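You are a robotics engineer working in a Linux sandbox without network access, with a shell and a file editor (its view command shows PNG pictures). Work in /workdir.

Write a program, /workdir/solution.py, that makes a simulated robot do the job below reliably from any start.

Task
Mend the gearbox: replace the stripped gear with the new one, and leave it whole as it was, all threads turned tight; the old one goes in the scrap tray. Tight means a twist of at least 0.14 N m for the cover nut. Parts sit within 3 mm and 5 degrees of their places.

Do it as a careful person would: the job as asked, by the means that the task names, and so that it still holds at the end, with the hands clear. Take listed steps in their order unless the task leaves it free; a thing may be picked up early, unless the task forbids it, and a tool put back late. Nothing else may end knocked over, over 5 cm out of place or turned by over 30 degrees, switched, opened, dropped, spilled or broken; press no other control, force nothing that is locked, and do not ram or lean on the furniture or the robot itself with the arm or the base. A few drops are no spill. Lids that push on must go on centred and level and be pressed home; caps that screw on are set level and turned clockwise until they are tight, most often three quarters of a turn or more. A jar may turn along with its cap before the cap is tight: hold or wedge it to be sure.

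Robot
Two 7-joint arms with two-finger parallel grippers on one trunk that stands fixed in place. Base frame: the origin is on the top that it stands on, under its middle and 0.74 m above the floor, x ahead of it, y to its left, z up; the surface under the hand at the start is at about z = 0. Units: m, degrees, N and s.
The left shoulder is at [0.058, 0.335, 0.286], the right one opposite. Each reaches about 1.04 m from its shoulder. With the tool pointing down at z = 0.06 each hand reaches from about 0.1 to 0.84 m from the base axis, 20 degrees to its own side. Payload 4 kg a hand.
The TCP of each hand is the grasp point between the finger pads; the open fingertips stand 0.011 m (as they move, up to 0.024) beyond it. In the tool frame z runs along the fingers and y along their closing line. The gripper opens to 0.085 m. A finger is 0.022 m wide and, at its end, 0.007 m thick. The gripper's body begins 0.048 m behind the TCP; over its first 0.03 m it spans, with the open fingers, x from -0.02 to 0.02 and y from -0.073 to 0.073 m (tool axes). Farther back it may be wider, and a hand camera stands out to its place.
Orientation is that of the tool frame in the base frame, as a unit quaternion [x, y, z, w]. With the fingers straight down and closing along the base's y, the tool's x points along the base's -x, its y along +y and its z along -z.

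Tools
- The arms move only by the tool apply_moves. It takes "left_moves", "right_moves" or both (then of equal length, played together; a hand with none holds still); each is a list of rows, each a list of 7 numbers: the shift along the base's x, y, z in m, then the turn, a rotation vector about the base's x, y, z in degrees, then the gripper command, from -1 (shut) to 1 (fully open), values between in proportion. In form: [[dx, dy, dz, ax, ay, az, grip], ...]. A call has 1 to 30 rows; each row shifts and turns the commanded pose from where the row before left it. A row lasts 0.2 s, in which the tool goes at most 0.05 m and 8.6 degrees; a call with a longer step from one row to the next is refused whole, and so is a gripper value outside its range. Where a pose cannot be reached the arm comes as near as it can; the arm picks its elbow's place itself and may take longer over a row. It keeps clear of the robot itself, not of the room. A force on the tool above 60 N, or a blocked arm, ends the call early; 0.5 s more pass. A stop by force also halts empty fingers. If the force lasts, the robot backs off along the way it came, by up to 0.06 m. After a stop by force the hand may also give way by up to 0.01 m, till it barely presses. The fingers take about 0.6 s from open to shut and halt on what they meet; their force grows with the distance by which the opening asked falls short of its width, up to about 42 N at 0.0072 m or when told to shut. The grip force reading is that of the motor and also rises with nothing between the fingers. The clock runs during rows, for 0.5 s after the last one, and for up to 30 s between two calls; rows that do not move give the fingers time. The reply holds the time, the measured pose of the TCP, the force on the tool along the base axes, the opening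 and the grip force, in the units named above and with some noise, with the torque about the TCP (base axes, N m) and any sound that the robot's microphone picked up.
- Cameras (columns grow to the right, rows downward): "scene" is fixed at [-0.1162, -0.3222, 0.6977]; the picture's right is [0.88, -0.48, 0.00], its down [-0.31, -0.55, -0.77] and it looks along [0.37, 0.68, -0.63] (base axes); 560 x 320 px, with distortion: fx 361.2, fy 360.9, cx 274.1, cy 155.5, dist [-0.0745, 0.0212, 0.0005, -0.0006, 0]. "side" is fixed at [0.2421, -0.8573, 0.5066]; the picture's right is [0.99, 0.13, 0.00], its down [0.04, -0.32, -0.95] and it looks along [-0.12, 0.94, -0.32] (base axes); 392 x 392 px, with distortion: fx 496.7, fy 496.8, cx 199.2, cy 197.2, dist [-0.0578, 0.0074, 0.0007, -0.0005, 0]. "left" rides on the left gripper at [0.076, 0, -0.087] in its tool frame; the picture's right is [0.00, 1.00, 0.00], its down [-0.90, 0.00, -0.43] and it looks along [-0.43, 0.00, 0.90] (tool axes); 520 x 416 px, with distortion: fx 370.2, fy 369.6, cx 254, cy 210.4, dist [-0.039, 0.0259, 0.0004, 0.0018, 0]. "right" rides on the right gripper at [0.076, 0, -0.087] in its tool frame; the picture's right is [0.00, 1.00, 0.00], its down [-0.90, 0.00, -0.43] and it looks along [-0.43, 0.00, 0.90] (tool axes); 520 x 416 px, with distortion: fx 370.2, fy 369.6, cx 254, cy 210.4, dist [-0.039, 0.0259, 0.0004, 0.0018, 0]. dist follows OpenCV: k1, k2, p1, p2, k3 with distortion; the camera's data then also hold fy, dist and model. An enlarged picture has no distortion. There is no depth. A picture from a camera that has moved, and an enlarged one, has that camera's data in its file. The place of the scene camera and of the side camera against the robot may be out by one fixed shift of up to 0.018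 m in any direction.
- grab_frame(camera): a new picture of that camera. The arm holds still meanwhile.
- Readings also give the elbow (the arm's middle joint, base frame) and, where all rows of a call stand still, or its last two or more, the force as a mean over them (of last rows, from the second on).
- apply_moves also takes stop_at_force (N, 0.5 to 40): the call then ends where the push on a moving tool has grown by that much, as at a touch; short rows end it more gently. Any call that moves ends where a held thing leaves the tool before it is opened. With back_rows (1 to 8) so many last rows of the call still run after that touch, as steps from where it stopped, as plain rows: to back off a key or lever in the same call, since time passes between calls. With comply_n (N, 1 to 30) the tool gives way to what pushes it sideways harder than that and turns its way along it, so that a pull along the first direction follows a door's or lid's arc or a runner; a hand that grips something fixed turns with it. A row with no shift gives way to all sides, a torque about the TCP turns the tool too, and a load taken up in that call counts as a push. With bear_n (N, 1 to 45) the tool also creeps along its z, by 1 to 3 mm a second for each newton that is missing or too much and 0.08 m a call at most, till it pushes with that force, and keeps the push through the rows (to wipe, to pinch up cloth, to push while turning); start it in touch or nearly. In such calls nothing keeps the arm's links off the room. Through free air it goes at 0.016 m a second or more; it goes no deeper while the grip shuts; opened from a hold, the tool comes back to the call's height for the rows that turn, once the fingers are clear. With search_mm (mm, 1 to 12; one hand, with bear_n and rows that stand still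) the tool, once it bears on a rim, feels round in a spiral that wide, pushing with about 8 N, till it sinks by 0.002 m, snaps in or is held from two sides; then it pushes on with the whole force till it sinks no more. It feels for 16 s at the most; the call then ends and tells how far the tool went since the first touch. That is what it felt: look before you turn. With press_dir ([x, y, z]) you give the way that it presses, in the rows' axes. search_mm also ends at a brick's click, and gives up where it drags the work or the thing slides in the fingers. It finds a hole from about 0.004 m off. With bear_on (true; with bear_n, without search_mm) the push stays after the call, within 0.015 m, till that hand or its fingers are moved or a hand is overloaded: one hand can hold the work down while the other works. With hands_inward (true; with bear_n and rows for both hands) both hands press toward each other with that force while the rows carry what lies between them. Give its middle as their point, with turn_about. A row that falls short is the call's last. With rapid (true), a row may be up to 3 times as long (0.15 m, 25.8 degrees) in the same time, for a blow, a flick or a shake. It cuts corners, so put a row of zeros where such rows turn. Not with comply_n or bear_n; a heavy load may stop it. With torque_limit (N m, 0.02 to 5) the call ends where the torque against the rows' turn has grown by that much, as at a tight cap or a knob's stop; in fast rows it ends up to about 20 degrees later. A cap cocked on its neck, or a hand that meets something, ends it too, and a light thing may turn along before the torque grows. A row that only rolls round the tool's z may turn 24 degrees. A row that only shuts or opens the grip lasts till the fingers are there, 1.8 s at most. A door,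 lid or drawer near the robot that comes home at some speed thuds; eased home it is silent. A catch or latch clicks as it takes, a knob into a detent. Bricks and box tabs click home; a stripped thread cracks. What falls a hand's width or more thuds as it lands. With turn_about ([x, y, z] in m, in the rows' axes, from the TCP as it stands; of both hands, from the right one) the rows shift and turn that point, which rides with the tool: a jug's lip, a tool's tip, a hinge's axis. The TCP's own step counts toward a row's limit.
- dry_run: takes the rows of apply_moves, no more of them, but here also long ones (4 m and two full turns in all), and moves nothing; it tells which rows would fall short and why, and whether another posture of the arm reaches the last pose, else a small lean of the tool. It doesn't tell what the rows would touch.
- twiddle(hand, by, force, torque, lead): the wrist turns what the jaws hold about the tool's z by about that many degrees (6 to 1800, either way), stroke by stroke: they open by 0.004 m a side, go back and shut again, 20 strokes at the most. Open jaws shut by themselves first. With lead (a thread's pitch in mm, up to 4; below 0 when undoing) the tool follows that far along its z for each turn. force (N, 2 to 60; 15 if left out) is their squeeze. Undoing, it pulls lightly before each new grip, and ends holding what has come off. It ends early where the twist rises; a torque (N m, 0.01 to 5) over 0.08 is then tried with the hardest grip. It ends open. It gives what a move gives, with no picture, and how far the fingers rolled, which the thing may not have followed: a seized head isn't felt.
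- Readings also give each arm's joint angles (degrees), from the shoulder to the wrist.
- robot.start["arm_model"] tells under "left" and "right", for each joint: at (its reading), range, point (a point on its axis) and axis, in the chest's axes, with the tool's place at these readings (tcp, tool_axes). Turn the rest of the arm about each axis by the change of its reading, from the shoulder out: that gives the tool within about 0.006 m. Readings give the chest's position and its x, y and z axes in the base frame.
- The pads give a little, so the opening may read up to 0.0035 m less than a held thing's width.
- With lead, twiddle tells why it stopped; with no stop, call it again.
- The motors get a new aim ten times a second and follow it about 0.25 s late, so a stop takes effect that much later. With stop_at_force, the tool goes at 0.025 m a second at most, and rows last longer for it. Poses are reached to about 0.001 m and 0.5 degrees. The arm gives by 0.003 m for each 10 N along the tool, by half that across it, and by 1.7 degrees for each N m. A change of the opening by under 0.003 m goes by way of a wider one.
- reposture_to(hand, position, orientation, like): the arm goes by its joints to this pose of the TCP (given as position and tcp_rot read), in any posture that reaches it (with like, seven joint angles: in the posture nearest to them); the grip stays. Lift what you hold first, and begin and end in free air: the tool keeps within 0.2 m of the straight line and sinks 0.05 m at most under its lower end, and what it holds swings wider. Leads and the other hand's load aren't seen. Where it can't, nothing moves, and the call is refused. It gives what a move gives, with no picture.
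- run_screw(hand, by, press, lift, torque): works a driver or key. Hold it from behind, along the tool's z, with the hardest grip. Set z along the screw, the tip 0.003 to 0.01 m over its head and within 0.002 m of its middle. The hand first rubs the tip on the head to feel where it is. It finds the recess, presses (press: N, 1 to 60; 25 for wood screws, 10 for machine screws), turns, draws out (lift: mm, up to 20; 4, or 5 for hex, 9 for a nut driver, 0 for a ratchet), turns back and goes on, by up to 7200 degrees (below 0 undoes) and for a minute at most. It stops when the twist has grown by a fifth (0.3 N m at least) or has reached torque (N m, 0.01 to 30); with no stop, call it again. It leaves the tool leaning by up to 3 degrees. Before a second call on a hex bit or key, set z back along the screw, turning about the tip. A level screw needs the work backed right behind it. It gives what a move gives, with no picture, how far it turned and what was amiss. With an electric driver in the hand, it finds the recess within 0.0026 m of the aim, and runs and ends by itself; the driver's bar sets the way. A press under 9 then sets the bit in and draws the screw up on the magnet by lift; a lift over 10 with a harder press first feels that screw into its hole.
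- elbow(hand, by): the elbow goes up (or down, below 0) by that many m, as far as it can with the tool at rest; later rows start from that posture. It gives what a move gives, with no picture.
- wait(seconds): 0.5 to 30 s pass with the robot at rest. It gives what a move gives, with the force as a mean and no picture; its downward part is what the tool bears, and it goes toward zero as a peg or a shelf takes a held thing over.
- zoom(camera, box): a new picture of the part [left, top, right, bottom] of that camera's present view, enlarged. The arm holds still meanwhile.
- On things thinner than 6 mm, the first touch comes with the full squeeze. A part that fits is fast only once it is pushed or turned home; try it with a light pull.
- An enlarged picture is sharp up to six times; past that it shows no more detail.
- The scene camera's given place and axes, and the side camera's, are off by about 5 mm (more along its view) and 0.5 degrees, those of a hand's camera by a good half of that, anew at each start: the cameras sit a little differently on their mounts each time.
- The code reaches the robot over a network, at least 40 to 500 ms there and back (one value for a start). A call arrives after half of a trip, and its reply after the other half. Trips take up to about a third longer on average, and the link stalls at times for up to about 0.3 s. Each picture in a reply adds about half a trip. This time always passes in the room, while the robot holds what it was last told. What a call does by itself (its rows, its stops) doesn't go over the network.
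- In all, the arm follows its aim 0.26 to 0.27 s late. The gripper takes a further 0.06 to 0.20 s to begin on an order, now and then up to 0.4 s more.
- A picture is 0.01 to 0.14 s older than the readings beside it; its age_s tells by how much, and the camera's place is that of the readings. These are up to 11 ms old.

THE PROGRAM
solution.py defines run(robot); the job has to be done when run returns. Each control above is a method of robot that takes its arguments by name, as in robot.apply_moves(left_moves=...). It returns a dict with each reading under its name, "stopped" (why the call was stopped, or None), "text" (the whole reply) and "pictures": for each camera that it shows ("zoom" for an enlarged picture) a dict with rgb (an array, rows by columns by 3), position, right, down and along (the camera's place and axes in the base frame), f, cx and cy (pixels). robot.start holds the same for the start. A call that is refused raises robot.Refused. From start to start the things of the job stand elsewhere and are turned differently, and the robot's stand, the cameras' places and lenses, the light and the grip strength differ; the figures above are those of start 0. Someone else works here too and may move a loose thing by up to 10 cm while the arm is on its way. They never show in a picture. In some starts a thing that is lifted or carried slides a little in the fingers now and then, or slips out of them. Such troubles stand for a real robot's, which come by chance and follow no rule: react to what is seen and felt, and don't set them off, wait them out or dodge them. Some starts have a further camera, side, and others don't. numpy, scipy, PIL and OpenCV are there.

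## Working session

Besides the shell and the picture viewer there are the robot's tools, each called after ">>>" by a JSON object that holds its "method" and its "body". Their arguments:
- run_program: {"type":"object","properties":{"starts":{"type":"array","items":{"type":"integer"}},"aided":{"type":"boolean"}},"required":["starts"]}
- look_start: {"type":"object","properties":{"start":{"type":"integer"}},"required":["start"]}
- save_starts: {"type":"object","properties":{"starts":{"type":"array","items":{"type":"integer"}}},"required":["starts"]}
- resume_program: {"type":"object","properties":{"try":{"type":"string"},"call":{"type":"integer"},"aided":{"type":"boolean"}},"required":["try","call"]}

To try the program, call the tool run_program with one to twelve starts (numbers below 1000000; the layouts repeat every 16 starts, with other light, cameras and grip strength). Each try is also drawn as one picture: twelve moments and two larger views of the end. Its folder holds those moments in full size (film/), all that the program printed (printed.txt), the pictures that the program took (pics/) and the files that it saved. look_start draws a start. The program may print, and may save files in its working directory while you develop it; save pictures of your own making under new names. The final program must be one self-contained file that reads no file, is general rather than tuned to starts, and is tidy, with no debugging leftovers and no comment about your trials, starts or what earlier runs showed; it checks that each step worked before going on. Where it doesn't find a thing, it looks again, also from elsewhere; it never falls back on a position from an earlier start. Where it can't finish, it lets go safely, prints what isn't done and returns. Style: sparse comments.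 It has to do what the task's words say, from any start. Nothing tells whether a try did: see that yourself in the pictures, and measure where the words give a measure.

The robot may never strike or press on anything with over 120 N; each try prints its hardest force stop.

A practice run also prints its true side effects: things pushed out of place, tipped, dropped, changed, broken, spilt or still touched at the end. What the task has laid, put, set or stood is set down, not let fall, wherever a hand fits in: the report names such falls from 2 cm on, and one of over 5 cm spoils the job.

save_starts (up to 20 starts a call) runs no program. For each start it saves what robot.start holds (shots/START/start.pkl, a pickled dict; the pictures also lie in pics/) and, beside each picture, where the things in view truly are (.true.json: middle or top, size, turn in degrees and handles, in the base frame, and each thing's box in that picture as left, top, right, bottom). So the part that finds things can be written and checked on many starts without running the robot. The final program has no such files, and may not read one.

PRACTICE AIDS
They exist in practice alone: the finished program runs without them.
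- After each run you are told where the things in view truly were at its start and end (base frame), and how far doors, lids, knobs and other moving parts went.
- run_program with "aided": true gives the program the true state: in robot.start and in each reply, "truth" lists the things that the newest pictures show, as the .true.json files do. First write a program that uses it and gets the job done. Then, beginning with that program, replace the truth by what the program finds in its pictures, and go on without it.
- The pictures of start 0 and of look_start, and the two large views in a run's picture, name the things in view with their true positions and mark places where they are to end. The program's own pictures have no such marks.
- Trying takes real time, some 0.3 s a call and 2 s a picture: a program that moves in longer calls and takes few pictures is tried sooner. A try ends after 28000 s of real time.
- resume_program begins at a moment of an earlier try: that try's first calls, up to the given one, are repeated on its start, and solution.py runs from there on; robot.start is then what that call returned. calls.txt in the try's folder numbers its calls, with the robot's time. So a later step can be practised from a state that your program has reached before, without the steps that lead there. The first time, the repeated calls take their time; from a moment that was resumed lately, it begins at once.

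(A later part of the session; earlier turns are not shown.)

```bash
cd /workdir; cat src/c_sight.py
```

```text
class Sight:
    """What the hand's camera can tell. Scores run from 0 to 1."""
    COARSE, FINE = (0.008, 0.005, 0.003), (0.007, 0.004, 0.002, 0.0012)
    PINNED = (0.0003, 0.0003, 0, 0.07, 0.07, 0)

    def __init__(self, robot, arm):
        self.robot, self.arm = robot, arm
        self.mount, self.shift, self.bench = np.zeros(6), np.zeros(3), None
        self.lens = robot.start["pictures"]["right"]
        self.eye = arm.frame.inverse() * Frame.of_camera(self.lens)

    def snap(self, point=None, half=0.0, load=()):
        """A picture, enlarged round the point if one is given, with the hand's place and what hides the view."""
        hand = self.arm.frame
        hiding = [hand(piece) for piece in (*finger_pieces(self.arm.width), *load)]
        if point is not None:
            local, size = (hand * self.eye).inverse()(point), np.array(self.lens["rgb"].shape[1::-1])
            scale = self.lens["f"] / max(local[2], 0.05)
            extent = np.minimum(half * scale * np.array([1.25, 1.0]), size / 2)
            centre = np.clip(local[:2] * scale + [self.lens["cx"], self.lens["cy"]], extent, size - extent)
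            box = [int(value) for value in np.r_[centre - extent, centre + extent]]
            picture = self.robot.zoom(camera="right", box=box)["pictures"]["zoom"]
        else:
            picture = self.robot.grab_frame(camera="right")["pictures"]["right"]
        return {**picture, "time": self.arm.time - picture["age_s"]}, hand, hiding

    def views(self, shots):
        if self.bench is None and shots:
            self.bench = bench_colour([picture for picture, _, _ in shots])
            self.shift = np.mean([picture["position"] - hand(HAND_CAMERA) for picture, hand, _ in shots], 0)
        return [View(picture, hiding, self.bench, self.mount, self.shift) for picture, _, hiding in shots]

    def close_up(self, part, frame, margin, load=()):
        return self.views([self.snap(frame(part.middle), part.radius + margin, load)])

    @staticmethod
    def bare_bench(views):
        cells = np.dstack([Terrain.XY, np.zeros(Terrain.SHAPE)])
        bare = np.zeros(Terrain.SHAPE, bool)
        for view in views:
            seen = view.pick(view.likeness("bench") * view.clear, view.project(cells)) > 0.5
            bare |= cv2.morphologyEx(np.uint8(seen), cv2.MORPH_OPEN, disc(2)) > 0
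        return bare

    @staticmethod
    def search(part, views, spots, count, rests, reaches=FINE):
        """Where the thing may be, best first, as (frame, score of its outline, score of its colours)."""
        slack = [0.01, 0.01, 0, 0, 0, 0.1] if rests else [0.01, 0.01, 0.01, 0.3, 0.3, 0.3]
        flips = {COVER: ([0, 0, 180], [180, 0, 0], [0, 180, 0]), NUT: ([180, 0, 0],)}.get(part, ())
        anchor, found = Frame(part.shape[0].corners.mean(0)), []
        for frame, colour in poses_by_colour(part, views, spots, count, rests) if views else ():
            starts = [frame] + [frame * anchor * Frame(R=turn(flip)) * anchor.inverse() for flip in flips if not rests or flip[2]]
            fits = [align(part.shape, start, views, slack, reaches) for start in starts if part is not COVER or start.tilt <= 90]
            fits = [(frame, score * (frame(part.corners)[:, 2].min() > -0.008)) for frame, score in fits]
            found.append((*max(fits, key=lambda fit: fit[1]), colour))
        return sorted(found, key=lambda item: -item[1] * item[2])

    @staticmethod
    def resting(part, views, near, floor):
        """The best fit among the ways in which the part could lie on a floor; these get the benefit of the doubt."""
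        middle, fits = part.middle, {}
        first = near.heading if part is COVER else bearing(near.R[1, 2], near.R[0, 2])
        for rest in part.rests:
            for heading in range(0, 360, 45 if rest % 180 else 180 if part is COVER else 360):
                R = turn([0, 0, first + heading]) @ turn([0, rest, 0])
                start = Frame([*(near(middle) - R @ middle)[:2], floor - (part.corners @ R[2]).min(initial=0)], R)
                frame, score = align(part.shape, start, views, [0.01, 0.01, 0.0007, 0.01, 0.01, 0.3], Sight.FINE)
                fits[rest, heading] = Frame((start(middle) - frame(middle)) * UP) * frame, score
        best = max(fits, key=lambda key: fits[key][1])
        frame, score = fits[best]
        # The nut on its head differs only by the faint edge of its collar.
        if part is NUT and best == (0, 0) and fits[180, 0][1] > score - 0.14:
            return fits[180, 0][0], score + 0.08
        return frame, score + 0.03

    @staticmethod
    def cover_likeness(frame, views):
        """The open housing has the cover's outline, but not its plain face."""
        plain = [even for view in views for even in view.plain(frame(COVER_FACE))]
        return ramp(sum(plain) / max(len(plain), 1), 0.35, 0.6) if frame.p[2] > 0.04 and frame.tilt < 20 else 1.0

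    def lying(self, part, view, ground, spots):
        """The place and score of a thing that rests on the open bench, from one view."""
        guesses = sorted(poses_by_colour(part, [view.over(ground)], spots, 3, part.rests), key=lambda guess: -guess[1])
        frames = [frame for frame, colour in guesses if colour > 0.2]
        others = [frame for frame in frames if distance(frame(part.middle), frames[0](part.middle)) > 0.03]
        fits = [(None, 0.0)]
        for frame in frames[:1] + others[:1]:
            if fits[-1][1] < 0.4:
                fits.append(self.resting(part, [view], frame, 0.0))
        return max(fits, key=lambda fit: fit[1])

    def look(self, part, guess, pinned=False, load=()):
        """The place of a thing close to where it is expected, or None. A pinned one can only lean."""
        broad = part in (COVER, TRAY)
        views = self.close_up(part, guess, 0.025 if broad else 0.015, load)
        if pinned:
            slack, enough = np.array(self.PINNED), 0.44 if part is SPINDLE else 0.2
        elif min(abs(guess.tilt - rest) for rest in part.rests) > 4:
            slack, enough = np.array([0.005, 0.005, 0.001, 0.02, 0.02, 0.1]), 0.33
        else:
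            lying = 20 < guess.tilt < 160
            slack, enough = np.array([0.005, 0.005, 0, 0, 0, 0.1 * (broad or lying)]), 0.36 if lying else 0.42
        fits = [align(part.shape, guess, views, slack, self.FINE)]
        if broad and guess.tilt < 1 and abs(guess.p[2]) < 0.003:
            spots = guess(part.level * UP) + block((-0.04, 0.04), (-0.04, 0.04), (0, 0), 0.004)
            fits += [(frame, score - 0.04) for frame, score, _ in self.search(part, views, spots, 1, (0,))]
        for x, y, _ in ring(1.0, 0, 6):
            if max(score for _, score in fits) < 0.5:
                start = guess.nudged(slack * [x, y, 0, x, y, 0], np.eye(3))
                fits.append(align(part.shape, start, views, slack, self.FINE))
        frame, score = max(fits, key=lambda fit: fit[1])
        if part is COVER and score < enough:
            # It may rest askew on something low.
            (frame, score), enough = align(part.shape, frame, views, [0.005] * 3 + [0.1] * 3, self.FINE), 0.5
        note('look', part.name, '%.2f' % score, ERR(part, frame))
        return frame if score > enough else None

    def held(self, part, grasp, lifted):
        """The part's place in the hand, or None. Only once it is lifted can it have slid down."""
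        hand = self.arm.frame
        guess, axes = hand * grasp, attitude(hand.heading)
        views = self.close_up(part, guess, 0.008)
        slack = np.array([0.0003, 0.0002, 0.005, 0, 0.02, 0] if lifted else [0.001, 0.0002, 0.0002, 0, 0.01, 0])
        slack[5] = 0.01 * (part is COVER)
        frame, score = guess, -1.0
        for slide in (0, 0.004, 0.008, 0.012, -0.004) if lifted else (0,):
            other, other_score = align(part.shape, Frame(-slide * UP) * guess, views, slack, self.FINE[1:], axes=axes)
            if other_score > score + 0.04:
                frame, score = other, other_score
        if (guess.p - frame.p)[2] < 0.0015:
            frame = Frame((guess.p - frame.p) * UP) * frame
        note('held', part.name, '%.2f' % score, ERR(part, frame), 'change', np.round(1000 * axes.T @ (frame.p - guess.p), 1))
        return hand.inverse() * frame if score > 0.33 else None

    def held_askew(self, part, grasp):
        """The part's place in the hand, or None, when no more is known than how far down it reaches."""
        hand = self.arm.frame
        views, slack = self.close_up(part, hand * grasp, 0.008), [0.01, 0.0002, 0, 0, 0.3, 0]
        starts = [hand * grasp.nudged(np.array([x, 0, 0, 0, angle, 0]), np.eye(3))
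                  for x, angle in product((-0.01, -0.005, 0, 0.005, 0.01), (-0.2, 0, 0.2))]
        fits = [align(part.shape, start, views, slack, self.FINE, axes=hand.R) for start in starts]
        frame, score = max(fits, key=lambda fit: fit[1])
        note('askew', part.name, '%.2f' % score, ERR(part, frame))
        return hand.inverse() * frame if score > 0.4 else None

    def watch(self, part, frame, ground, load):
        """Waits till a thing has stopped rolling; gives its place, and its velocity if it still creeps along."""
        for _ in range(10):
            views = []
            for pause in (0.5, 1.5):
                self.arm.wait(pause)
                views += self.close_up(part, frame, 0.06, load)
            spots = frame(part.middle) * [1, 1, 0] + block((-0.07, 0.07), (-0.07, 0.07), (part.level,) * 2, 0.004)
            seen, score = self.lying(part, views[1], ground, spots)
            note('watch', '%.2f' % score, seen and ERR(part, seen))
            if score < 0.33:
                break
            slack = [0.01, 0.01, 0, 0, 0, 0.02]
            (before, then), (after, now) = (align(part.shape, seen, [view], slack, self.FINE) for view in views)
            velocity = (after(part.middle) - before(part.middle)) / (views[1].time - views[0].time)
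            note('velocity', 1000 * velocity, '%.2f %.2f' % (then, now))
            if then > 0.85 * now:
                return (seen, velocity) if np.linalg.norm(velocity) > 0.0005 else (frame, None)
            frame = seen
        return frame, None
```

```bash
cd /workdir; sed -n 1,480p src/d_job.py
```

```text
# The job

ORDER = (OLD_GEAR, NEW_GEAR, SPINDLE, COVER, NUT)
HUB = np.array([0.19, 0.12])
HEADROOM = 0.055  # over the bench; below it the hand feels its way
TOURS = (((0.22, 0.02, -180, 8), (0.22, 0.22, -180, 8), (0.22, 0.36, -190, 0), (0.2, 0.12, -255, 8), (0.2, 0.16, -105, 8)),
         ((0.1, 0.1, -100, 0), (0.3, 0.42, -130, 0), (0.24, 0.44, -200, -15), (0.3, 0.2, -200, -15),
          (0.14, 0.14, -270, 0), (0.24, -0.1, -200, 0)))
LEANS = range(-35, 56, 10)
UPRIGHT, MOST_PIVOT = 27, 112  # slants of a part in the fingers: fit to be put in, fit to be turned upright
USELESS = 1.2


def strain(lean):
    return lean / 75 if lean > 0 else -lean / 48


def straight_lean(frame, yaw, roll):
    along = attitude(yaw, 0, roll).T @ -frame.R[:, 2]
    return bearing(along[0], along[2])


def awkwardness(part, frame, yaw, lean, roll):
    """How hard it is to grip the part so, and then to bring it upright; a nut on its head, halfway."""
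    slant = wrap(lean - straight_lean(frame, yaw, roll))
    if frame.tilt < 60 or part is COVER:
        return max(strain(lean), 1.5 * strain(slant))
    beyond = min(abs(slant), abs(abs(slant) - 90) if frame.tilt > 130 else 180) - 66 if part is NUT else abs(slant) - MOST_PIVOT
    return 0.8 * strain(lean) ** 2 + (0.6 + beyond / 100 if beyond < 0 else USELESS)


class Job:
    def __init__(self, robot):
        self.arm = Arm(robot)
        self.sight = Sight(robot, self.arm)
        self.bare, self.box = np.zeros(Terrain.SHAPE, bool), None
        self.places, self.load, self.hold, self.grasp = {}, None, None, None
        self.done, self.parked, self.missing = set(), {NEW_GEAR}, []
        self.failed_grips, self.failed_spots = [], []
        self.first_views, self.first_places = [], {}
        self.tracks = {}  # of things that creep over the bench: place, time and velocity
        self.unmoved = None  # was missed, and then found where it had been
        self.upset = False  # the tray may have been struck since the old gear went in

    # Finding a way

    def terrain(self, gripped=None, width=1.0, bare=None):
        """All that stands on the bench, but for the pieces of the gripped thing up to that width."""
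        ground = Terrain(self.bare if bare is None else bare)
        ground.add(ground.within(np.zeros(2), 0.055), 0.13)
        if self.box is not None:
            housing = ground.inside(self.box, HOUSING_SIZE)
            ground.add(ground.inside(self.box, BASE_SIZE), 0.007)
            for x, y in product((-0.06, 0.06), (-0.023, 0.023)):
                ground.add(ground.within(self.box([x, y, 0]), 0.0055), 0.012)
            ground.add(ground.inside(self.box, (0.108, 0.028)), 0.03)
            ground.add(housing, 0.042)
            ground.add(housing & ~ground.inside(self.box * Frame([-0.008, 0, 0]), (0.07, 0.045)), HOUSING_RIM)
            ground.add(ground.inside(self.box * Frame([-0.035, -0.033, 0]), (0.009, 0.022)), 0.052)
            ground.add(ground.within(self.box(NUT.seat), 0.003), STUD_TOP)
        for part, frame in self.places.items():
            if part is TRAY:
                ground.add(ground.inside(frame, TRAY_SIZE), TRAY_FLOOR)
                ground.add(ground.inside(frame, TRAY_SIZE) & ~ground.inside(frame, TRAY_HOLLOW), TRAY_RIM)
            elif part is not self.load:
                for solid in part.bodies:
                    if part is not gripped or np.ptp(solid.corners[:, 1]) > width + 0.002:
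                        ground.add_solid(frame(solid.corners))
        return ground

    def admits(self, ground, pose, points, shifts=np.zeros(3)):
        """Whether the hand has room in this pose, so shifted: the fingers barely, the rest with some to spare."""
        world, fingers = Frame.of_hand(pose)(points) + shifts[..., None, :], points[:, 2] > -0.03
        return (self.arm.may_reach(pose, points, shifts) & (ground.gap(world[..., fingers, :], 0.002) > 0.0003)
                & (ground.gap(world[..., ~fingers, :], 0.006) > 0.004))

    def body(self):
        points = hand_points(self.arm.width)
        return points if self.load is None else np.vstack([points, self.grasp(self.load.points)])

    def route(self, ground, goal, then):
        """Poses that lead up, across and down towards the goal, clear of all things and within reach."""
        here, body = self.arm.pose, self.body()
        there = Frame.of_hand(goal)(body)
        if ground.gap(there, 0.004) < 0.003 or not self.arm.may_reach(goal, body):
            return None
        above = goal + RISE * max(0.0, HEADROOM - there[:, 2].min())
        hub_before, hub_after = np.r_[HUB, 0, here[3:]], np.r_[HUB, 0, goal[3:]]
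        ways = ([], [np.r_[goal[:3], here[3:]]], [np.r_[here[:3], goal[3:]]], [hub_after], [hub_before],
                [hub_before, np.r_[HUB, 0, here[3], 0, 0], np.r_[HUB, 0, goal[3], 0, 0], hub_after])
        routes = []
        for rank, way in enumerate(ways):
            legs = np.array([here, *way, goal]) * (1 - RISE)
            samples = np.vstack([np.linspace(a, b, 2 + int(np.abs((b - a) / [0.008, 0.008, 1, 6, 6, 6]).max()))
                                 for a, b in zip(legs, legs[1:])])
            hands = [Frame.of_hand(sample) for sample in samples]
            swept = np.vstack([hand(body) for hand in hands])
            level = max(min(here[2], above[2]), 0.007 - ground.gap(swept, 0.006), HEADROOM - swept[:, 2].min())
            legs[:, 2] = np.maximum(level, [here[2], *[level] * len(way), above[2]])
            bends = [self.arm.bend(Frame(level * UP) * hand) for hand in hands]
            if (swept[:, 0].max() < max(AHEAD, swept[:len(body), 0].max() + 0.002)
                    and min(bends) > min(LEAST_BEND, bends[0] - 0.01)):
                routes.append((level + 0.003 * rank, [*legs, above]))
        for _, poses in sorted(routes, key=lambda route: route[0]):
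            if self.arm.reaches([*poses, goal, *then]):
                return poses
        return None

    def sidestep(self, ground):
        """Close to the left arm the hand may have no room to rise; it then feels its way out sideways."""
        arm, here, body = self.arm, self.arm.pose, self.arm.frame(self.body())
        rise, apart = max(0.02, 0.17 - here[2]) * RISE, distance(here[:2], arm.left_base)
        if apart > 0.2 or arm.reaches([here, here + rise]):
            return False
        for shift in np.vstack([ring(radius, up, 12) for radius in (0.03, 0.06, 0.1) for up in (0.005, 0.025)]):
            there = here + np.r_[shift, 0, 0, 0]
            if (distance(there[:2], arm.left_base) > apart + 0.015
                    and ground.gap(body + np.linspace(0, shift, 12)[1:, None], 0.004).min() > 0.002
                    and arm.reaches([there, there + rise])):
                note('== sidestep', shift)
                return arm.shift(shift, 0.005, stop_at_force=5)
        return False

    def go(self, goal, then=(), ground=None):
        """Goes to the pose if it and those that follow can be reached."""
        arm, goal, ground = self.arm, np.array(goal, float), ground or self.terrain()
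        poses = self.route(ground, goal, then)
        if poses is None and self.sidestep(ground):
            poses = self.route(ground, goal, then)
        if poses is None:
            return False
        arrived = arm.travel(poses, 0.03 if self.load is None else 0.02)
        if arrived and poses[-1][2] > goal[2] + 0.001:
            arrived = arm.follow([goal], 0.005, stop_at_force=4)
        self.check_load()
        if arm.stopped:
            raise Trouble("the hand was stopped on its way")
        return arrived and distance(arm.frame.p, goal[:3]) < 0.015

    def retreat(self):
        return any(self.go(np.r_[HUB, height, self.arm.pose[3], 0, 0]) for height in (0.14, 0.19))

    def spread(self, width, ground):
        """Sets the opening of the empty fingers, where they have room to move."""
        arm, before = self.arm, self.arm.width
        if abs(width - before) > 0.002:
            swept = np.vstack([hand_points(between) for between in np.linspace(before, width, 8)])
            swept = arm.frame(swept[swept[:, 2] > -0.045])
            if ground.gap(swept, 0.004) < 0.003:
                note('== room to spread')
                if not self.go(arm.pose + RISE * max(0.02, 0.1 - swept[:, 2].min()), ground=ground) and not self.retreat():
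                    raise NoWay("the fingers have no room")
        arm.grip(width)
        if width + 0.004 < arm.width < before + 0.001:
            arm.grip(before)
            raise Trouble("the empty fingers met something")

    def unwind(self):
        """Turns the wrist back if it has flipped over."""
        arm = self.arm
        twist, bend = arm.reply["right_joint angles"][4:6]
        if (bend < 0 or abs(twist) > 110) and self.go(np.r_[HUB, 0.34, arm.pose[3], 0, 0]):
            note('== unwind')
            any(arm.reposture("right", Frame([*HUB, height], attitude(yaw)), [80, 30, 0, 80, 0, 70, yaw + 100])
                for yaw in (-180, -90, 0) for height in (0.3, 0.38))

    def make_room(self, point):
        arm = self.arm
        if distance(point[:2], arm.left_base) < 0.22 and len(arm.left_turns(point)):
            if distance(arm.frame.p[:2], arm.left_base) < 0.18:
                self.retreat()
            arm.left_away(point)

    # Finding things

    def load_pieces(self):
        return [] if self.load is None else [self.grasp(solid.corners) for solid in self.load.shape]

    def overview(self, stations):
        height = 0.29 if self.load is None else 0.34
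        for x, y, yaw, lean in stations:
            if self.go((x, y, height, yaw, lean, 0)):
                TR.tag = 'tour'
                yield self.sight.snap(load=self.load_pieces())

    def circle(self, point, gap, half=None):
        """Views of the point from up to three sides."""
        shots, taken, ground = [], [], self.terrain()
        yaws = sorted(range(-270, 1, 45), key=lambda yaw: abs(yaw - self.arm.pose[3]))
        for spread, lean in ((80, 0), (80, -25), (40, 0), (40, 25), (40, -25)):
            for yaw in yaws:
                pose = np.r_[point - attitude(yaw, lean) @ [0.03, 0, gap], yaw, lean, 0]
                if len(shots) < 3 and all(abs(yaw - other) > spread for other in taken) and self.go(pose, ground=ground):
                    taken.append(yaw)
                    shots.append(self.sight.snap(point if half else None, half, self.load_pieces()))
                    yield shots[-1]

    def open_bench(self, part):
        """All that is known not to be the part. Small unknown patches may be the part itself."""
        return self.terrain(part, bare=cv2.morphologyEx(np.uint8(self.bare), cv2.MORPH_CLOSE, disc(15)) > 0)

    def spots(self, part, upright):
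        """Where the first solid of a thing could be."""
        grid = block((-0.08, 0.46), (-0.25, 0.62), (part.level,) * 2 if upright else (0.005, 0.085), 0.005)
        ground = Terrain(self.bare)
        plausible = ground.gap(grid[:, None] * [1, 1, 0], 0.0) > -0.15
        return grid[plausible & (self.terrain().gap(grid[:, None], 0.02) < 0.06)]

    def inspect(self, part, guess):
        """Measures from close by a thing in any position; gives its frame, its score and its track, if any."""
        gap, ground = 0.1 if self.load is None else 0.15, self.open_bench(part)
        floors = {0.0, float(self.terrain().under(guess(part.middle), 0))}
        self.places[part], found = guess, (guess, 0.0, None)
        self.make_room(guess.p)
        TR.tag = 'inspect ' + part.name
        if next(self.circle(guess(part.middle), gap), None) is not None:
            guess, velocity = self.sight.watch(part, guess, ground, self.load_pieces())
            if velocity is None:
                found = *self.measure(part, guess, gap, floors), None
            else:
                found = self.trail(part, guess, gap, velocity)
        del self.places[part]
        note('inspect', part.name, '%.2f' % found[1], ERR(part, found[0]), 'printed' * bool(self.is_printed(part, *found[:2])))
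        return (guess, 0.0, None) if self.is_printed(part, *found[:2]) else found

    def is_printed(self, part, frame, score):
        """What was there while the part was still elsewhere is only a likeness, as on the leaflet."""
        homes = self.first_places.get(part, frame), self.box
        return (all(distance(home.p[:2], frame.p[:2]) > part.radius + 0.04 for home in homes)
                and align(part.shape, frame, self.first_views, [0.002] * 3 + [0.02] * 3, (0.003, 0.002))[1] > 0.4 * score)

    def measure(self, part, guess, gap, floors):
        point = guess(part.middle)
        views = self.sight.views(list(self.circle(point, gap, part.radius + 0.03)))
        heights = (part.level,) * 2 if part is TRAY else (max(0.004, point[2] - 0.035), point[2] + 0.035)
        spots = block(*zip(point[:2] - 0.05, point[:2] + 0.05), heights, 0.004)
        fits = [fit[:2] for fit in self.sight.search(part, views, spots, 3, (0,) * (part is TRAY))[:1]]
        if fits and part is not TRAY:
            fits += [self.sight.resting(part, views, fits[0][0], floor) for floor in floors]
        if part is not TRAY and (not fits or distance(fits[0][0](part.middle), point) > 0.004):
            fits.append(self.sight.resting(part, views, guess, 0.0))
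        if part is COVER:
            starts = [guess] + [self.box * Frame(part.seat)] * (distance(point[:2], self.box.p[:2]) < 0.06)
            fits += [align(part.shape, start, views, [0.01] * 3 + [0.3] * 3, Sight.FINE) for start in starts]
            fits = [(frame, score * self.sight.cover_likeness(frame, views)) for frame, score in fits]
        if fits and part is NEW_GEAR and distance(point[:2], self.box(part.seat)[:2]) < 0.03:
            # White on pale grey: it scores low in the housing.
            frame, score = align(part.shape, self.box * Frame(part.seat), views, Sight.PINNED, Sight.FINE)
            fits.append((frame, score + 0.12))
        return max(fits, key=lambda fit: fit[1], default=(guess, 0.0))

    def trail(self, part, guess, gap, velocity):
        """Measures a creeping thing; the views are shifted along with it."""
        since = self.arm.time
        views = self.sight.views(list(islice(self.circle(guess(part.middle) + 6 * velocity, gap, part.radius + 0.04), 2)))
        for view in views:
            view.given = Frame(velocity * (since - view.time)) * view.given
        frame, score = self.sight.resting(part, views, guess, 0.0)
        return frame, score + 0.05, (frame, since, velocity)

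    def guesses(self, part, shots):
        """Where the part may be: first as each picture comes in, and then from all of them together."""
        views = []
        for shot in shots:
            views += self.sight.views([shot])
            self.bare |= self.sight.bare_bench(views[-1:])
            frame, score = self.sight.lying(part, views[-1], self.open_bench(part), self.spots(part, True))
            note('lying', '%.2f' % score, frame and ERR(part, frame))
            if score > 0.33:
                yield frame
        found = self.sight.search(part, views, self.spots(part, part is TRAY), 6, (0,) * (part is TRAY), Sight.COARSE)
        note('guesses', [('%.2f %.2f' % item[1:], ERR(part, item[0])) for item in found[:4]])
        yield from [frame for frame, outline, colour in found[:3] if outline * colour > 0.04]

    def find(self, part):
        note('== find', part.name)
        last = self.places.pop(part, None)
        if self.load is None:
            self.spread(0.085, self.terrain())
        best, tried = (last, 0.0, None), []
        TR.tag = 'around ' + part.name
        rounds = ((self.circle(last.p * [1, 1, 0], 0.21) if last else (), 0.5), (self.overview(TOURS[0]), 0.48),
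                  (self.overview(TOURS[1]), 0.44), (self.overview(TOURS[0]), 0.38))
        for shots, enough in rounds:
            if enough < 0.4:
                tried.clear()
            for guess in self.guesses(part, shots):
                if all(distance(guess(part.middle), other(part.middle)) > 0.025
                       or abs(guess.tilt - other.tilt) * part.radius > 1.1 for other in tried):
                    tried.append(guess)
                    best = max(best, self.inspect(part, guess), key=lambda fit: fit[1])
                if best[1] >= enough:
                    break
            if best[1] >= enough:
                if best[2]:
                    self.tracks[part] = best[2]
                elif last and distance(last(part.middle), best[0](part.middle)) < 0.003:
                    self.unmoved = part
                return self.register(part, best[0])
        raise Stuck(f"the {part.name} is nowhere to be seen")

    def register(self, part, frame):
        for floor in (0.0, TRAY_FLOOR, *[COVER.seat[2]] * (part is COVER)):
            if frame.tilt < 4 and abs(frame.p[2] - floor) < 0.002:
                frame = Frame.upright([*(frame(part.middle) - part.middle)[:2], floor], frame.heading)
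        footprint = Terrain(np.ones(Terrain.SHAPE, bool))
        for solid in part.bodies:
            footprint.add_solid(frame(solid.corners))
        self.bare |= cv2.dilate(np.uint8(footprint.height > 0), disc(2)) > 0
        self.places[part] = frame
        if part in self.missing:
            self.missing.remove(part)
        self.review(part)

    def review(self, part):
        if part in ORDER and part is not NUT:
            (self.done.add if self.is_home(part) else self.done.discard)(part)

    def miss(self, part):
        self.tracks.pop(part, None)
        if part not in self.missing:
            self.missing.append(part)

    def is_seated(self, part):
        off = (self.box * Frame(part.seat)).inverse() * self.places[part]
        if part is COVER:
            return off.tilt < 3 and all(distance(off(hole), hole) < 0.0022 for hole in (SPINDLE.seat, NUT.seat))
        if part is NUT:
            return off.tilt < 12 and np.linalg.norm(off.p[:2]) < 0.003 and -0.003 < off.p[2] < 0.011
        return off.tilt < 8 and np.linalg.norm(off.p) < 0.0025

    def is_home(self, part):
        if part is not OLD_GEAR:
            return self.is_seated(part)
        if TRAY not in self.places:
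            return False
        middle = self.places[TRAY].inverse()(self.places[part](part.middle))
        return bool((np.abs(middle) < [TRAY_HOLLOW[0] / 2, TRAY_HOLLOW[1] / 2, 0.033]).all())

    def look(self, part):
        """Updates the place of a thing under the hand; false if it is not there."""
        TR.tag = 'look ' + part.name
        pinned = part in (OLD_GEAR, NEW_GEAR, SPINDLE) and self.is_seated(part)
        guess = Frame(self.box(part.seat), self.places[part].R) if pinned else self.places[part]
        seen = self.sight.look(part, guess, pinned, self.load_pieces())
        if seen is None:
            self.miss(part)
        else:
            self.places[part] = seen
        return seen is not None

    def foresee(self, part, time):
        """The part's place at that time."""
        if part in self.tracks:
            frame, since, velocity = self.tracks[part]
            self.places[part] = Frame(velocity * (time - since)) * frame
        return self.places[part]

    def look_before(self, part, time):
        """Looks at the part; one that creeps, twice and just before that time."""
        if part not in self.tracks:
            return self.look(part)
        for lead in (7, 4.5):
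            self.arm.wait(float(np.clip(time - lead - self.arm.time, 0.5, 20)))
            self.foresee(part, self.arm.time + 0.3)
            if not self.look(part):
                return False
            seen, (before, since, _) = self.places[part], self.tracks[part]
            crept = (seen(part.middle) - before(part.middle)) * [1, 1, 0]
            self.tracks[part] = seen, self.arm.time, crept / (self.arm.time - since)
            note('track', 1000 * self.tracks[part][2], 'early by', time - self.arm.time)
        return True

    def calibrate(self):
        """Measures the gearbox from all sides, and with it how the camera sits on its mount."""
        self.make_room(self.box(NUT.seat))
        TR.tag = 'box'
        stations = ((-90, 0, 0.14), (-135, 0, 0.12), (-180, 20, 0.19), (-225, -15, 0.13), (-270, 0, 0.14))
        views = self.sight.views([self.sight.snap(self.box([0.005, 0, 0.06]), 0.06) for yaw, lean, z in stations
                                  if self.go((*self.box.p[:2], z, yaw, lean, 0))])
        if len(views) < 3:
            return False
        self.box, score = align(GEARBOX.shape, self.box, views, [0.01, 0.01, 0, 0, 0, 0.1],
                                (0.008, 0.005, 0.003, 0.002, 0.0012), [0.003, 0.003, 0.004, 0.006, 0.006, 0.006])
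        note('calibrated', len(views), score, self.box.p, self.box.heading, self.sight.mount)
        if score < 0.45:
            self.sight.mount[:] = 0
        return score >= 0.45

    def survey(self):
        self.arm.left_away(HUB + [0, 0.12])
        views = []
        for stations in (*TOURS, TOURS[0]):
            views += self.sight.views(list(self.overview(stations)))
            self.bare = self.sight.bare_bench(views)
            for frame, _, _ in self.sight.search(GEARBOX, views, self.spots(GEARBOX, True), 6, (0,), Sight.COARSE)[:1]:
                self.box = frame
                self.bare |= Terrain.inside(frame, BASE_SIZE)
                self.places = {part: frame * Frame(part.seat) for part in (OLD_GEAR, SPINDLE, COVER, NUT)}
                if self.calibrate():
                    return self.chart(views)
            self.box, self.places = None, {}
        raise Stuck("the gearbox is nowhere to be seen")

    def chart(self, views):
        self.bare = self.sight.bare_bench(views) | Terrain.inside(self.box, np.add(BASE_SIZE, 0.016))
        self.places = {part: self.box * Frame(part.seat) for part in self.places}
        for part in (TRAY, NEW_GEAR):
            for view in views:
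                view.maps.clear()
            found = self.sight.search(part, views, self.spots(part, True), 6, (0,), (0.008, 0.005, 0.003, 0.002))
            note('chart', part.name, [('%.2f %.2f' % item[1:], ERR(part, item[0])) for item in found[:2]])
            if found and found[0][1] > 0.3 and found[0][2] > 0.35:
                self.register(part, found[0][0])
            else:
                self.miss(part)
        self.first_views, self.first_places = views, dict(self.places)

    # Picking up

    def grips(self, part):
        """Attitudes of the hand that close square across the part, with how awkward they are."""
        frame, now = self.places[part], self.arm.pose[3]
        axis, standing = frame.R[:, 2], not 8 < frame.tilt < 172
        first = self.box.heading if standing else bearing(axis[1], axis[0])
        square = np.cross(axis, turn([0, 0, first])[:, 0] if abs(axis[2]) > 0.7 else -UP)
        square = frame.R[:, 1] if part is COVER else square / np.linalg.norm(square)
        for angle in np.arange(0, 360, 180 if part is COVER else 15 if abs(axis[2]) > 0.5 else 7.5):
            closing = turn(axis * angle) @ square
            yaw, roll = (bearing(-closing[0], closing[1]) + 290) % 360 - 290, -math.degrees(math.asin(closing[2]))
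            if abs(roll) > 31:
                continue
            for lean in straight_lean(frame, yaw, roll) + np.arange(-25, 26, 12.5) if frame.tilt < 8 else LEANS:
                cost = awkwardness(part, frame, yaw, lean, roll) + abs(roll) / 60 + (abs(yaw - now) + abs(yaw + 240) / 2) / 2000
                cost += 0.4 * (part is COVER and abs(wrap(yaw - frame.heading)) > 90)
                cost += sum(p is part and abs(yaw - y) < 25 and abs(lean - l) < 15 for p, y, l in self.failed_grips)
                yield cost, (yaw, lean, roll)

    @staticmethod
    def grip_pose(frame, hold, angles, offset=0.0):
        pad = [offset, 0, tip_reach(hold.width) - hold.depth]
        return np.r_[frame(hold.contact * UP) - attitude(*angles) @ pad, angles]

    @staticmethod
    def grip_shifts(frame, hold, angles):
        """Shifts of the hand that leave enough of the part between the pads, with how much worse they hold."""
        R, aside = attitude(*angles), 0.007 + 0.65 * hold.leeway
        shifts = np.array([[x, 0, -z] for x in np.linspace(-aside, aside, 5) for z in (0, 0.002, 0.0035, 0.0055, 0.009)])
        line = np.linspace([-hold.leeway, 0, hold.span[0]], [hold.leeway, 0, hold.span[1]], 40)
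        local = (line - hold.contact * UP) @ frame.R.T @ R - shifts[:, None]
        between = (np.abs(local[..., 0]) < 0.0085) & (local[..., 2] < hold.depth - 0.0032)
        length = between.mean(1) * distance(line[0], line[-1])
        cost = 0.1 * shifts.any(1) + 0.15 * np.abs(shifts[:, 0]) / aside + 0.5 * np.maximum(0, 1 - length / 0.01)
        return shifts[length > 0.003] @ R.T, cost[length > 0.003]

    def approaches(self, part, ground):
        """Holds that leave the hand room, the best first, each with a pose over the part and the one in which to close."""
        frame, options = self.places[part], []
        for rank, usual in enumerate(part.holds):
            around, holds = self.terrain(part, usual.width), (usual, replace(usual, opening=usual.width + 0.005))
            hands = [np.vstack([hand_points(hold.opening), hand_points(hold.width)]) for hold in holds]
            for cost, angles in self.grips(part):
                pose, (shifts, flaws) = self.grip_pose(frame, usual, angles), self.grip_shifts(frame, usual, angles)
                costs = np.array([np.where(self.admits(around, pose, hand, shifts), flaws, np.inf) for hand in hands])
                costs += [[cost + 0.4 * rank], [cost + 0.4 * rank + 0.25]]
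                if np.isfinite(costs).any():
                    narrow, k = np.unravel_index(costs.argmin(), costs.shape)
                    options.append((costs.min(), holds[narrow], pose + np.r_[shifts[k], 0, 0, 0], around))
        for _, hold, pose, around in sorted(options, key=lambda option: option[0]):
            opened = hand_points(hold.opening)
            hover = pose - np.r_[0.03 * attitude(*pose[3:])[:, 2], 0, 0, 0]
            hover += RISE * np.clip(0.006 - ground.gap(Frame.of_hand(hover)(opened), 0.004), 0, 0.04)
            if self.admits(around, pose, opened, np.linspace(0, hover[:3] - pose[:3], 8)).all():
                yield hold, hover, pose

    def approach(self, part):
        ground = self.terrain()
        for self.hold, hover, pose in islice(self.approaches(part, ground), 40):
```

```bash
cd /workdir; sed -n 481,830p src/d_job.py
```

```text
            self.spread(self.hold.opening, ground)
            try:
                if self.go(hover, [pose], ground):
                    return hover, pose
            except Trouble:
                self.failed_grips.append((part, *pose[3:5]))
                raise
        creeping = part in self.tracks
        self.miss(part)
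        if not creeping and self.drag(part):
            raise Trouble(f"the {part.name} had to be drawn into the open")
        raise NoWay(f"the {part.name} is out of reach")

    def ways_out(self, part, ground):
        """Shifts over the bench that bring the part to where it can be gripped, the best first, with their costs."""
        frame, hold = self.places[part], part.holds[0]
        shifts = block((-0.14, 0.14), (-0.21, 0.21), (0, 0), 0.007)
        ways = frame(part.corners) + np.linspace(0, shifts, 25)[:, :, None]
        blocked, length = ground.under(ways, 0) > TRAY_FLOOR + 0.001, np.linalg.norm(shifts, axis=1)
        cost = 10 * (blocked.any(0) & ~blocked[0]).mean(-1) + 4 * length + 2 * (length < 0.012)
        cost += sum((ground.under(ways[-1], margin) > TRAY_FLOOR + 0.001).mean(-1) for margin in (0, 0.008, 0.016, 0.024))
        cost += 8 * np.maximum(0, 0.16 - np.linalg.norm((frame.p + shifts)[:, :2] - self.arm.left_base, axis=1))
        poses = [self.grip_pose(frame * Frame([along, 0, 0]), hold, angles) + (0.001 if part is COVER else 0.0055) * RISE
                 for _, angles in sorted(self.grips(part))[:24] for along in {0, 0.8 * hold.leeway, -0.8 * hold.leeway}]
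        for opening in (hold.width + 0.006, hold.opening, hold.opening + 0.006, hold.opening + 0.012):
            tight, opened = np.flatnonzero(cost < cost.min() + 2), hand_points(opening)
            for pose in poses:
                tight = tight[~self.admits(ground, pose, opened, shifts[tight])]
            cost[tight] += 0.5
        return sorted(zip(cost, shifts), key=lambda way: way[0])

    def drag(self, part):
        """Draws a thing that lies too tight for a grip into the open, with the shut fingers pressed on it."""
        arm, frame, ground, whole = self.arm, self.places[part], self.terrain(part), self.terrain()
        if frame(part.corners)[:, 2].min() > 0.015:
            return False
        hand, leeway, options = hand_points(0.0), part.holds[0].leeway, []
        for (cost, shift), along, *angles in product(self.ways_out(part, ground)[:40:3], {0, leeway, -leeway},
                                                     range(-270, -89, 30), (0, 15, -15, 30), (0, 20, -20)):
            point = frame(part.middle + [0.85 * along, 0, 0])
            point[2] = whole.under(point, 0.006)
            pose = np.r_[point - attitude(*angles)[:, 2] * tip_reach(0), angles]
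            pose += RISE * (point[2] - Frame.of_hand(pose)(hand)[:, 2].min())
            share = (np.cumprod(self.admits(ground, pose, hand, np.linspace(0, shift, 13))).sum() - 1) / 12
            if share == 1 or share * np.linalg.norm(shift) > 0.03:
                cost += 8 * max(0.0, 0.17 - distance(Frame.of_hand(pose)(-0.15 * UP)[:2], arm.left_base))
                cost += 0.3 * strain(pose[4]) + abs(pose[5]) / 100 + 2 * abs(along) + 1.5 * (1 - share)
                options.append((cost, pose, share * shift))
        self.spread(0.0, whole)
        for _, pose, shift in sorted(options, key=lambda option: option[0])[:60]:
            if self.go(pose + 0.025 * RISE, [pose, pose + np.r_[shift, 0, 0, 0]], whole):
                arm.shift(-0.032 * UP, 0.003, stop_at_force=2)
                arm.play([arm.row()] * 4 + [arm.row(shift / 25)] * 25, bear_n=4, comply_n=8, press_dir=[0, 0, -1])
                arm.shift(0.03 * UP)
                self.places[part] = Frame(shift) * frame
                if distance(frame.p[:2], self.places[TRAY].p[:2]) < TRAY.radius + part.radius:
                    self.missing.insert(0, TRAY)
                return True
        return False

    def take_hold(self, part, frame):
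        """Notes the part as held; the pads have centred and squared it."""
        held = self.arm.frame.inverse() * frame
        R = turn([0, -bearing(held.R[0, 2], -held.R[2, 2]), 0]) @ DOWN
        if part is COVER and held.R[1, 1] < 0:
            R = R @ turn([0, 0, 180])
        self.load, self.grasp = part, Frame(held(self.hold.contact * UP) * [1, 0, 1] - self.hold.contact * R[:, 2], R)
        self.done.discard(part)
        self.parked.discard(part)
        self.tracks.pop(part, None)

    def pick(self, part):
        arm = self.arm
        note('== pick', part.name)
        for _ in range(4):
            self.make_room(self.places[part].p)
            if part in self.tracks:
                arm.wait(0.5)
            meeting = arm.time + 19
            planned = self.foresee(part, meeting)
            hover, pose = self.approach(part)
            if not self.look_before(part, meeting):
                if part is not self.unmoved:
                    raise Trouble(f"the {part.name} is not where it was")
                # It is merely hidden from here.
                self.missing.remove(part)
            self.unmoved = None
            seen = self.foresee(part, self.arm.time + 4.5)
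            off = np.linalg.norm(seen(part.corners) - planned(part.corners), axis=1).max()
            if off < (0.011 if part in self.tracks else 0.005):
                break
        else:
            self.miss(part)
            raise Trouble(f"the {part.name} keeps moving")
        hover = arm.pose_of(seen * planned.inverse() * Frame.of_hand(hover))
        arm.follow([hover])
        arm.settle(hover, 0.001)
        seen = self.foresee(part, self.arm.time + 2.6)
        pose = arm.pose_of(seen * planned.inverse() * Frame.of_hand(pose))
        if arm.follow([pose], 0.005, stop_at_force=4) and part not in self.tracks:
            arm.settle(pose)
        if distance(arm.frame.p, pose[:3]) < 0.0035:
            arm.grip(0.0)
            if abs(arm.width - self.hold.width) < 0.003:
                self.take_hold(part, seen)
                self.check_grasp(lifted=False)
                if seen.p[2] > 0.03 or self.is_seated(part):
                    return self.draw(0.038)
                return self.ease_out()
            arm.grip(self.hold.opening)
        self.failed_grips.append((part, *pose[3:5]))
        arm.follow([hover], 0.01)
        if part in self.tracks:
            self.miss(part)
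        raise Trouble(f"no hold on the {part.name}")

    def ease_out(self):
        """Lifts the load off the bench, and from under the gearbox's overhang."""
        self.draw(0.005)
        ground, body = self.terrain(), self.arm.frame(self.body())
        for shift in np.vstack([ring(radius, 0, 12) for radius in (0, 0.005, 0.01, 0.02, 0.03)]):
            if ground.gap(body + shift + 0.006 * UP, 0.004) > 0:
                self.arm.shift(shift + 0.005 * UP, 0.004, stop_at_force=5)
                break
        self.check_load()

    def lose_load(self, how):
        part, self.load = self.load, None
        self.places[part] = self.arm.frame * self.grasp
        self.miss(part)
        raise Trouble(f"the {part.name} {how}")

    def check_load(self):
        if self.load is not None and self.arm.width < self.hold.width - 0.004:
            self.lose_load("has slipped out")

    def check_grasp(self, lifted=True):
        """Updates how the load sits in the fingers; false if that cannot be made out."""
        TR.tag = 'held ' + self.load.name
        seen = self.sight.held(self.load, self.grasp, lifted)
        self.grasp = seen or self.grasp
        return seen is not None

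    def draw(self, by):
        """Lifts the load clear; if it sticks, it is lowered and let go."""
        arm, top = self.arm, self.arm.pose[2] + by
        for options in ({"stop_at_force": 10}, {"stop_at_force": 15, "comply_n": 2}):
            arm.shift((top - arm.pose[2]) * UP, 0.004, **options)
            self.check_load()
            if arm.pose[2] > top - 0.003:
                return
            arm.play([arm.row()] * 5, comply_n=1)
        arm.shift((top - by - arm.pose[2]) * UP, 0.003, stop_at_force=3)
        arm.grip(self.hold.opening)
        self.lose_load("sticks")

    def pivot_path(self, wall, outward, tilt):
        """Poses of the hand, with the grasps that go with them, as the load comes upright with its foot against a wall."""
        slant, path = self.slant, []
        pad = self.grasp.inverse()((tip_reach(self.hold.width) - 0.008) * UP) * UP
        yaw = (bearing(outward[1], outward[0]) + 180 * (slant > 0) + 290) % 360 - 290
        for share in np.linspace(0, 1, 15):
            lean = np.clip(slant - np.clip(slant, -tilt, tilt), -38, 45) * min(1, 1.6 * (1 - share))
            grasp = self.grasp * Frame(pad, turn([0, slant * share, 0])) * Frame(-pad)
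            thing = Frame(R=attitude(yaw, lean)) * grasp
            path.append((np.r_[wall - outward * (thing(self.load.corners) @ outward).min() - thing.p * UP, yaw, lean, 0], grasp))
        return path

    def pivot(self):
        """Turns the load upright between the eased pads, by pushing its foot gently against the side of the housing."""
        note('== pivot', self.slant)
        arm, ground, hand = self.arm, self.terrain(), hand_points(self.hold.width)
        self.make_room(self.box(NUT.seat))
        for side, along, tilt in product((1, -1), (0.0, -0.02, 0.02), (50, 70)):
            outward = side * self.box.R[:, 1]
            poses, grasps = zip(*self.pivot_path(self.box([along, side * HOUSING_SIZE[1] / 2, 0.026]), outward, tilt))
            start = poses[0] + np.r_[0.012 * outward, 0, 0, 0]
            if all(self.admits(ground, pose, hand) for pose in poses) and self.go(start, poses[::7], ground):
                arm.shift(-0.018 * outward, 0.003, stop_at_force=1.5)
                arm.grip(self.hold.width - 0.0035)
                arm.follow(poses[1:], 0.005, stop_at_force=22)
                arm.grip(0.0)
                self.grasp = grasps[-1]
                arm.shift(0.015 * outward, 0.004)
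                self.check_load()
                return self.feel_grasp()

    def feel_grasp(self):
        """A touch of the bench tells how far down the load reaches, and a picture then tells the rest."""
        arm, part = self.arm, self.load
        self.bring(self.free_spots(), 0.025)
        arm.shift(-0.045 * UP, 0.0015, stop_at_force=2)
        self.check_load()
        self.grasp = Frame(-(arm.frame * self.grasp).p[2] * arm.frame.R[2]) * self.grasp
        TR.tag = 'askew'
        self.grasp = self.sight.held_askew(part, self.grasp) or self.grasp
        arm.shift(0.02 * UP)

    # Putting down

    @property
    def slant(self):
        """The hand's lean that holds the load upright."""
        return bearing(self.grasp.R[0, 2], -self.grasp.R[2, 2])

    def hold_pose(self, point, yaw, tilt=0.0):
        """The pose that puts the load at the point; the cover is kept square to the yaw."""
        angles = [yaw, wrap(self.slant + tilt), 0.0]
        if self.load is COVER:
            angles[0] -= wrap(Frame(R=attitude(0, self.slant) @ self.grasp.R).heading, 180)
        pose = np.r_[point - attitude(*angles) @ self.grasp.p, angles]
        return pose + RISE * max(0.0, 0.0008 - Frame.of_hand(pose)(hand_points(self.hold.width))[:, 2].min())

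    def ways_to(self, point):
        now = self.arm.pose[3]
        if self.load is COVER:
            yaws = np.arange(-720, 361, 360) + self.box.heading + 180 * (self.grasp.R[1, 1] < 0)
        else:
            yaws = np.arange(-720, 361, 15) + self.box.heading
        yaws = yaws[(yaws > -292) & (yaws < 80)]
        return [(point, yaw, 0) for yaw in sorted(yaws, key=lambda yaw: abs(yaw - now) + abs(yaw + 240) / 2)]

    def free_spots(self):
        """Ways to set the load down on the bench, upright if it can be and else as it would lie."""
        part, ground = self.load, self.terrain()
        for other, frame in self.places.items():
            if other is TRAY:
                ground.add(ground.inside(frame, TRAY_SIZE), TRAY_RIM)
            elif other is not part and other in (NEW_GEAR, NUT):
                ground.add(ground.within(frame(other.middle), other.radius + 0.008), 0.05)
        for point in self.failed_spots:
            ground.add(ground.within(point, 0.035), 0.05)
        grid = block((0.0, 0.34), (-0.14, 0.48), (0, 0), 0.01)
        grid = grid[(grid[:, 0] > self.arm.left_base[0] + 0.13) | (grid[:, 1] < self.arm.left_base[1])]
        for rest in sorted(part.rests, reverse=part is SPINDLE):
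            options, tried = [], []
            for tilt in {rest, -rest}:
                # The nut rights itself from a good way off.
                lean = wrap(self.slant + tilt)
                tilt -= np.sign(lean) * np.clip(abs(lean) - 35, 0, 27) * (part is NUT)
                if strain(wrap(self.slant + tilt)) > 1.15:
                    continue
                for yaw in range(-270, -89 if abs(self.slant) < 30 else 61, 15 if part is COVER else 30):
                    R = attitude(yaw, self.slant + tilt) @ self.grasp.R
                    origin = -(part.corners @ R.T)[:, 2].min() * UP if tilt else np.zeros(3)
                    hand = Frame.of_hand(self.hold_pose(origin, yaw, tilt))
                    thing = (hand * self.grasp)(part.points)
                    near = grid[(ground.gap(grid[:, None] + thing, 0.008) > -0.002) & (self.arm.bend(hand, grid) > LEAST_BEND)]
                    points = np.vstack([hand(hand_points(self.hold.opening + 0.01)), thing]) + 0.003 * UP
                    room = sum(ground.gap(near[:, None] + points, margin) > 0 for margin in (0.006, 0.012, 0.018, 0.024))
                    cost = np.linalg.norm(near - self.box.p, axis=1) - 0.03 * room + abs(yaw - self.arm.pose[3]) * 0.0003
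                    cost += 2 * np.maximum(0, 0.2 - np.linalg.norm(near[:, :2] - self.arm.left_base, axis=1))
                    cost += 4 * np.maximum(0, 0.06 - near[:, 0])
                    if rest:
                        cost += 0.6 / (1 + 2 * self.regrips(ground, hand * self.grasp, yaw, near))
                    options += [(c, yaw, tilt, *spot) for c, spot in zip(cost[room > 0], near[room > 0] + origin)]
            for _, yaw, tilt, *point in sorted(options):
                if all(distance(point, other) > 0.03 or abs(yaw - other_yaw) > 30 for other, other_yaw in tried):
                    tried.append((point, yaw))
                    yield np.array(point), yaw, tilt
                    if len(tried) > 20:
                        break

    def regrips(self, ground, frame, yaw, spots):
        """For the load laid down like this at each of the spots: how many of the grips that help it up have room."""
        part, count = self.load, np.zeros(len(spots))
        opened = hand_points(part.holds[0].opening)
        for angles in product((yaw, yaw + 180), LEANS, [0]):
            pose = self.grip_pose(frame, part.holds[0], angles)
            hand = Frame.of_hand(pose)
            lift = max(0.0, 0.001 - hand(opened)[:, 2].min())
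            if awkwardness(part, frame, *angles) < USELESS and lift < 0.01:
                count += ((ground.gap(spots[:, None] + hand(opened) + lift * UP, 0.01) > 0)
                          & (self.arm.bend(hand, spots) > 2 * LEAST_BEND) & self.arm.may_reach(pose, opened[::4], spots))
        return count

    def bring(self, ways, above):
        """Carries the load over the first of the places that can be reached, and checks how it sits in the fingers."""
        ground = self.terrain()
        fingers = np.vstack([hand_points(self.hold.opening), hand_points(self.hold.width)])
        for way in ways:
            pose = self.hold_pose(*way)
            hover = pose + above * RISE
            hover += RISE * np.clip(0.006 - ground.gap(Frame.of_hand(hover)(self.body()), 0.004), 0, 0.04)
            try:
                arrived = self.admits(ground, pose + 0.001 * RISE, fingers) and self.go(hover, [pose], ground)
            except Trouble:
                if self.load is not None:
                    self.failed_spots.append(way[0])
                raise
            if arrived:
                self.check_grasp()
                return way
        raise NoWay(f"there is no way to put the {self.load.name} down")

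    def lower(self, way, entry):
        """Lowers the load till it rests, letting it find its guide; true if it got all the way down."""
        arm, goal = self.arm, self.hold_pose(*way)
        mouth = goal + (entry + 0.003) * RISE

        def short():
            self.check_load()
            return arm.pose[2] - goal[2]

        if arm.follow([mouth], 0.005, stop_at_force=4):
            arm.settle(mouth, 0.0004)
            arm.shift(-(short() + 0.003) * UP, 0.002, stop_at_force=3)
        if entry:
            arm.play([arm.row()] * 12, bear_n=5, comply_n=1.5, press_dir=[0, 0, -1])
            if max(0.0025, entry / 2) < short() < entry + 0.0025:
                note('SEARCH', 1000 * short())
                arm.play([arm.row()] * 2, bear_n=8, search_mm=4, press_dir=[0, 0, -1])
        note('short', 1000 * short())
        return -0.004 < short() < (0.0028 if entry else 0.0035)

    def release(self, seated=False):
        part, arm = self.load, self.arm
        frame = self.box * Frame(part.seat) if seated else arm.frame * self.grasp
        arm.grip(self.hold.opening)
        self.load = None
        self.register(part, frame)
        arm.shift(0.03 * UP)
        if self.look(part):
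            self.review(part)

    def set_down(self):
        part = self.load
        note('== set down', part.name)
        way = self.bring(self.free_spots(), 0.05)
        if not self.lower(way, 0):
            self.arm.shift(0.03 * UP)
            before = self.grasp
            self.check_grasp()
            if distance(before.p, self.grasp.p) < 0.002 or not self.lower(way, 0):
                self.failed_spots.append(way[0])
                raise Trouble(f"the {part.name} does not come down to the bench")
        self.release()
        if way[2] or self.places[part].p[2] > 0.001:
            self.failed_spots.append(way[0])
            self.miss(part)

    def let_go(self):
        """Puts the load down by feel alone."""
        arm, part = self.arm, self.load
        arm.shift(max(0.0, 0.17 - arm.pose[2]) * UP, 0.005, stop_at_force=10)
        with suppress(Trouble):
            poses = (self.hold_pose(*way) for way in self.free_spots())
            any(self.go(np.r_[pose[:2], 0.17, pose[3:]], [pose]) for pose in poses)
        if self.load is not None:
            arm.shift(-arm.pose[2] * UP, 0.005, stop_at_force=3)
```

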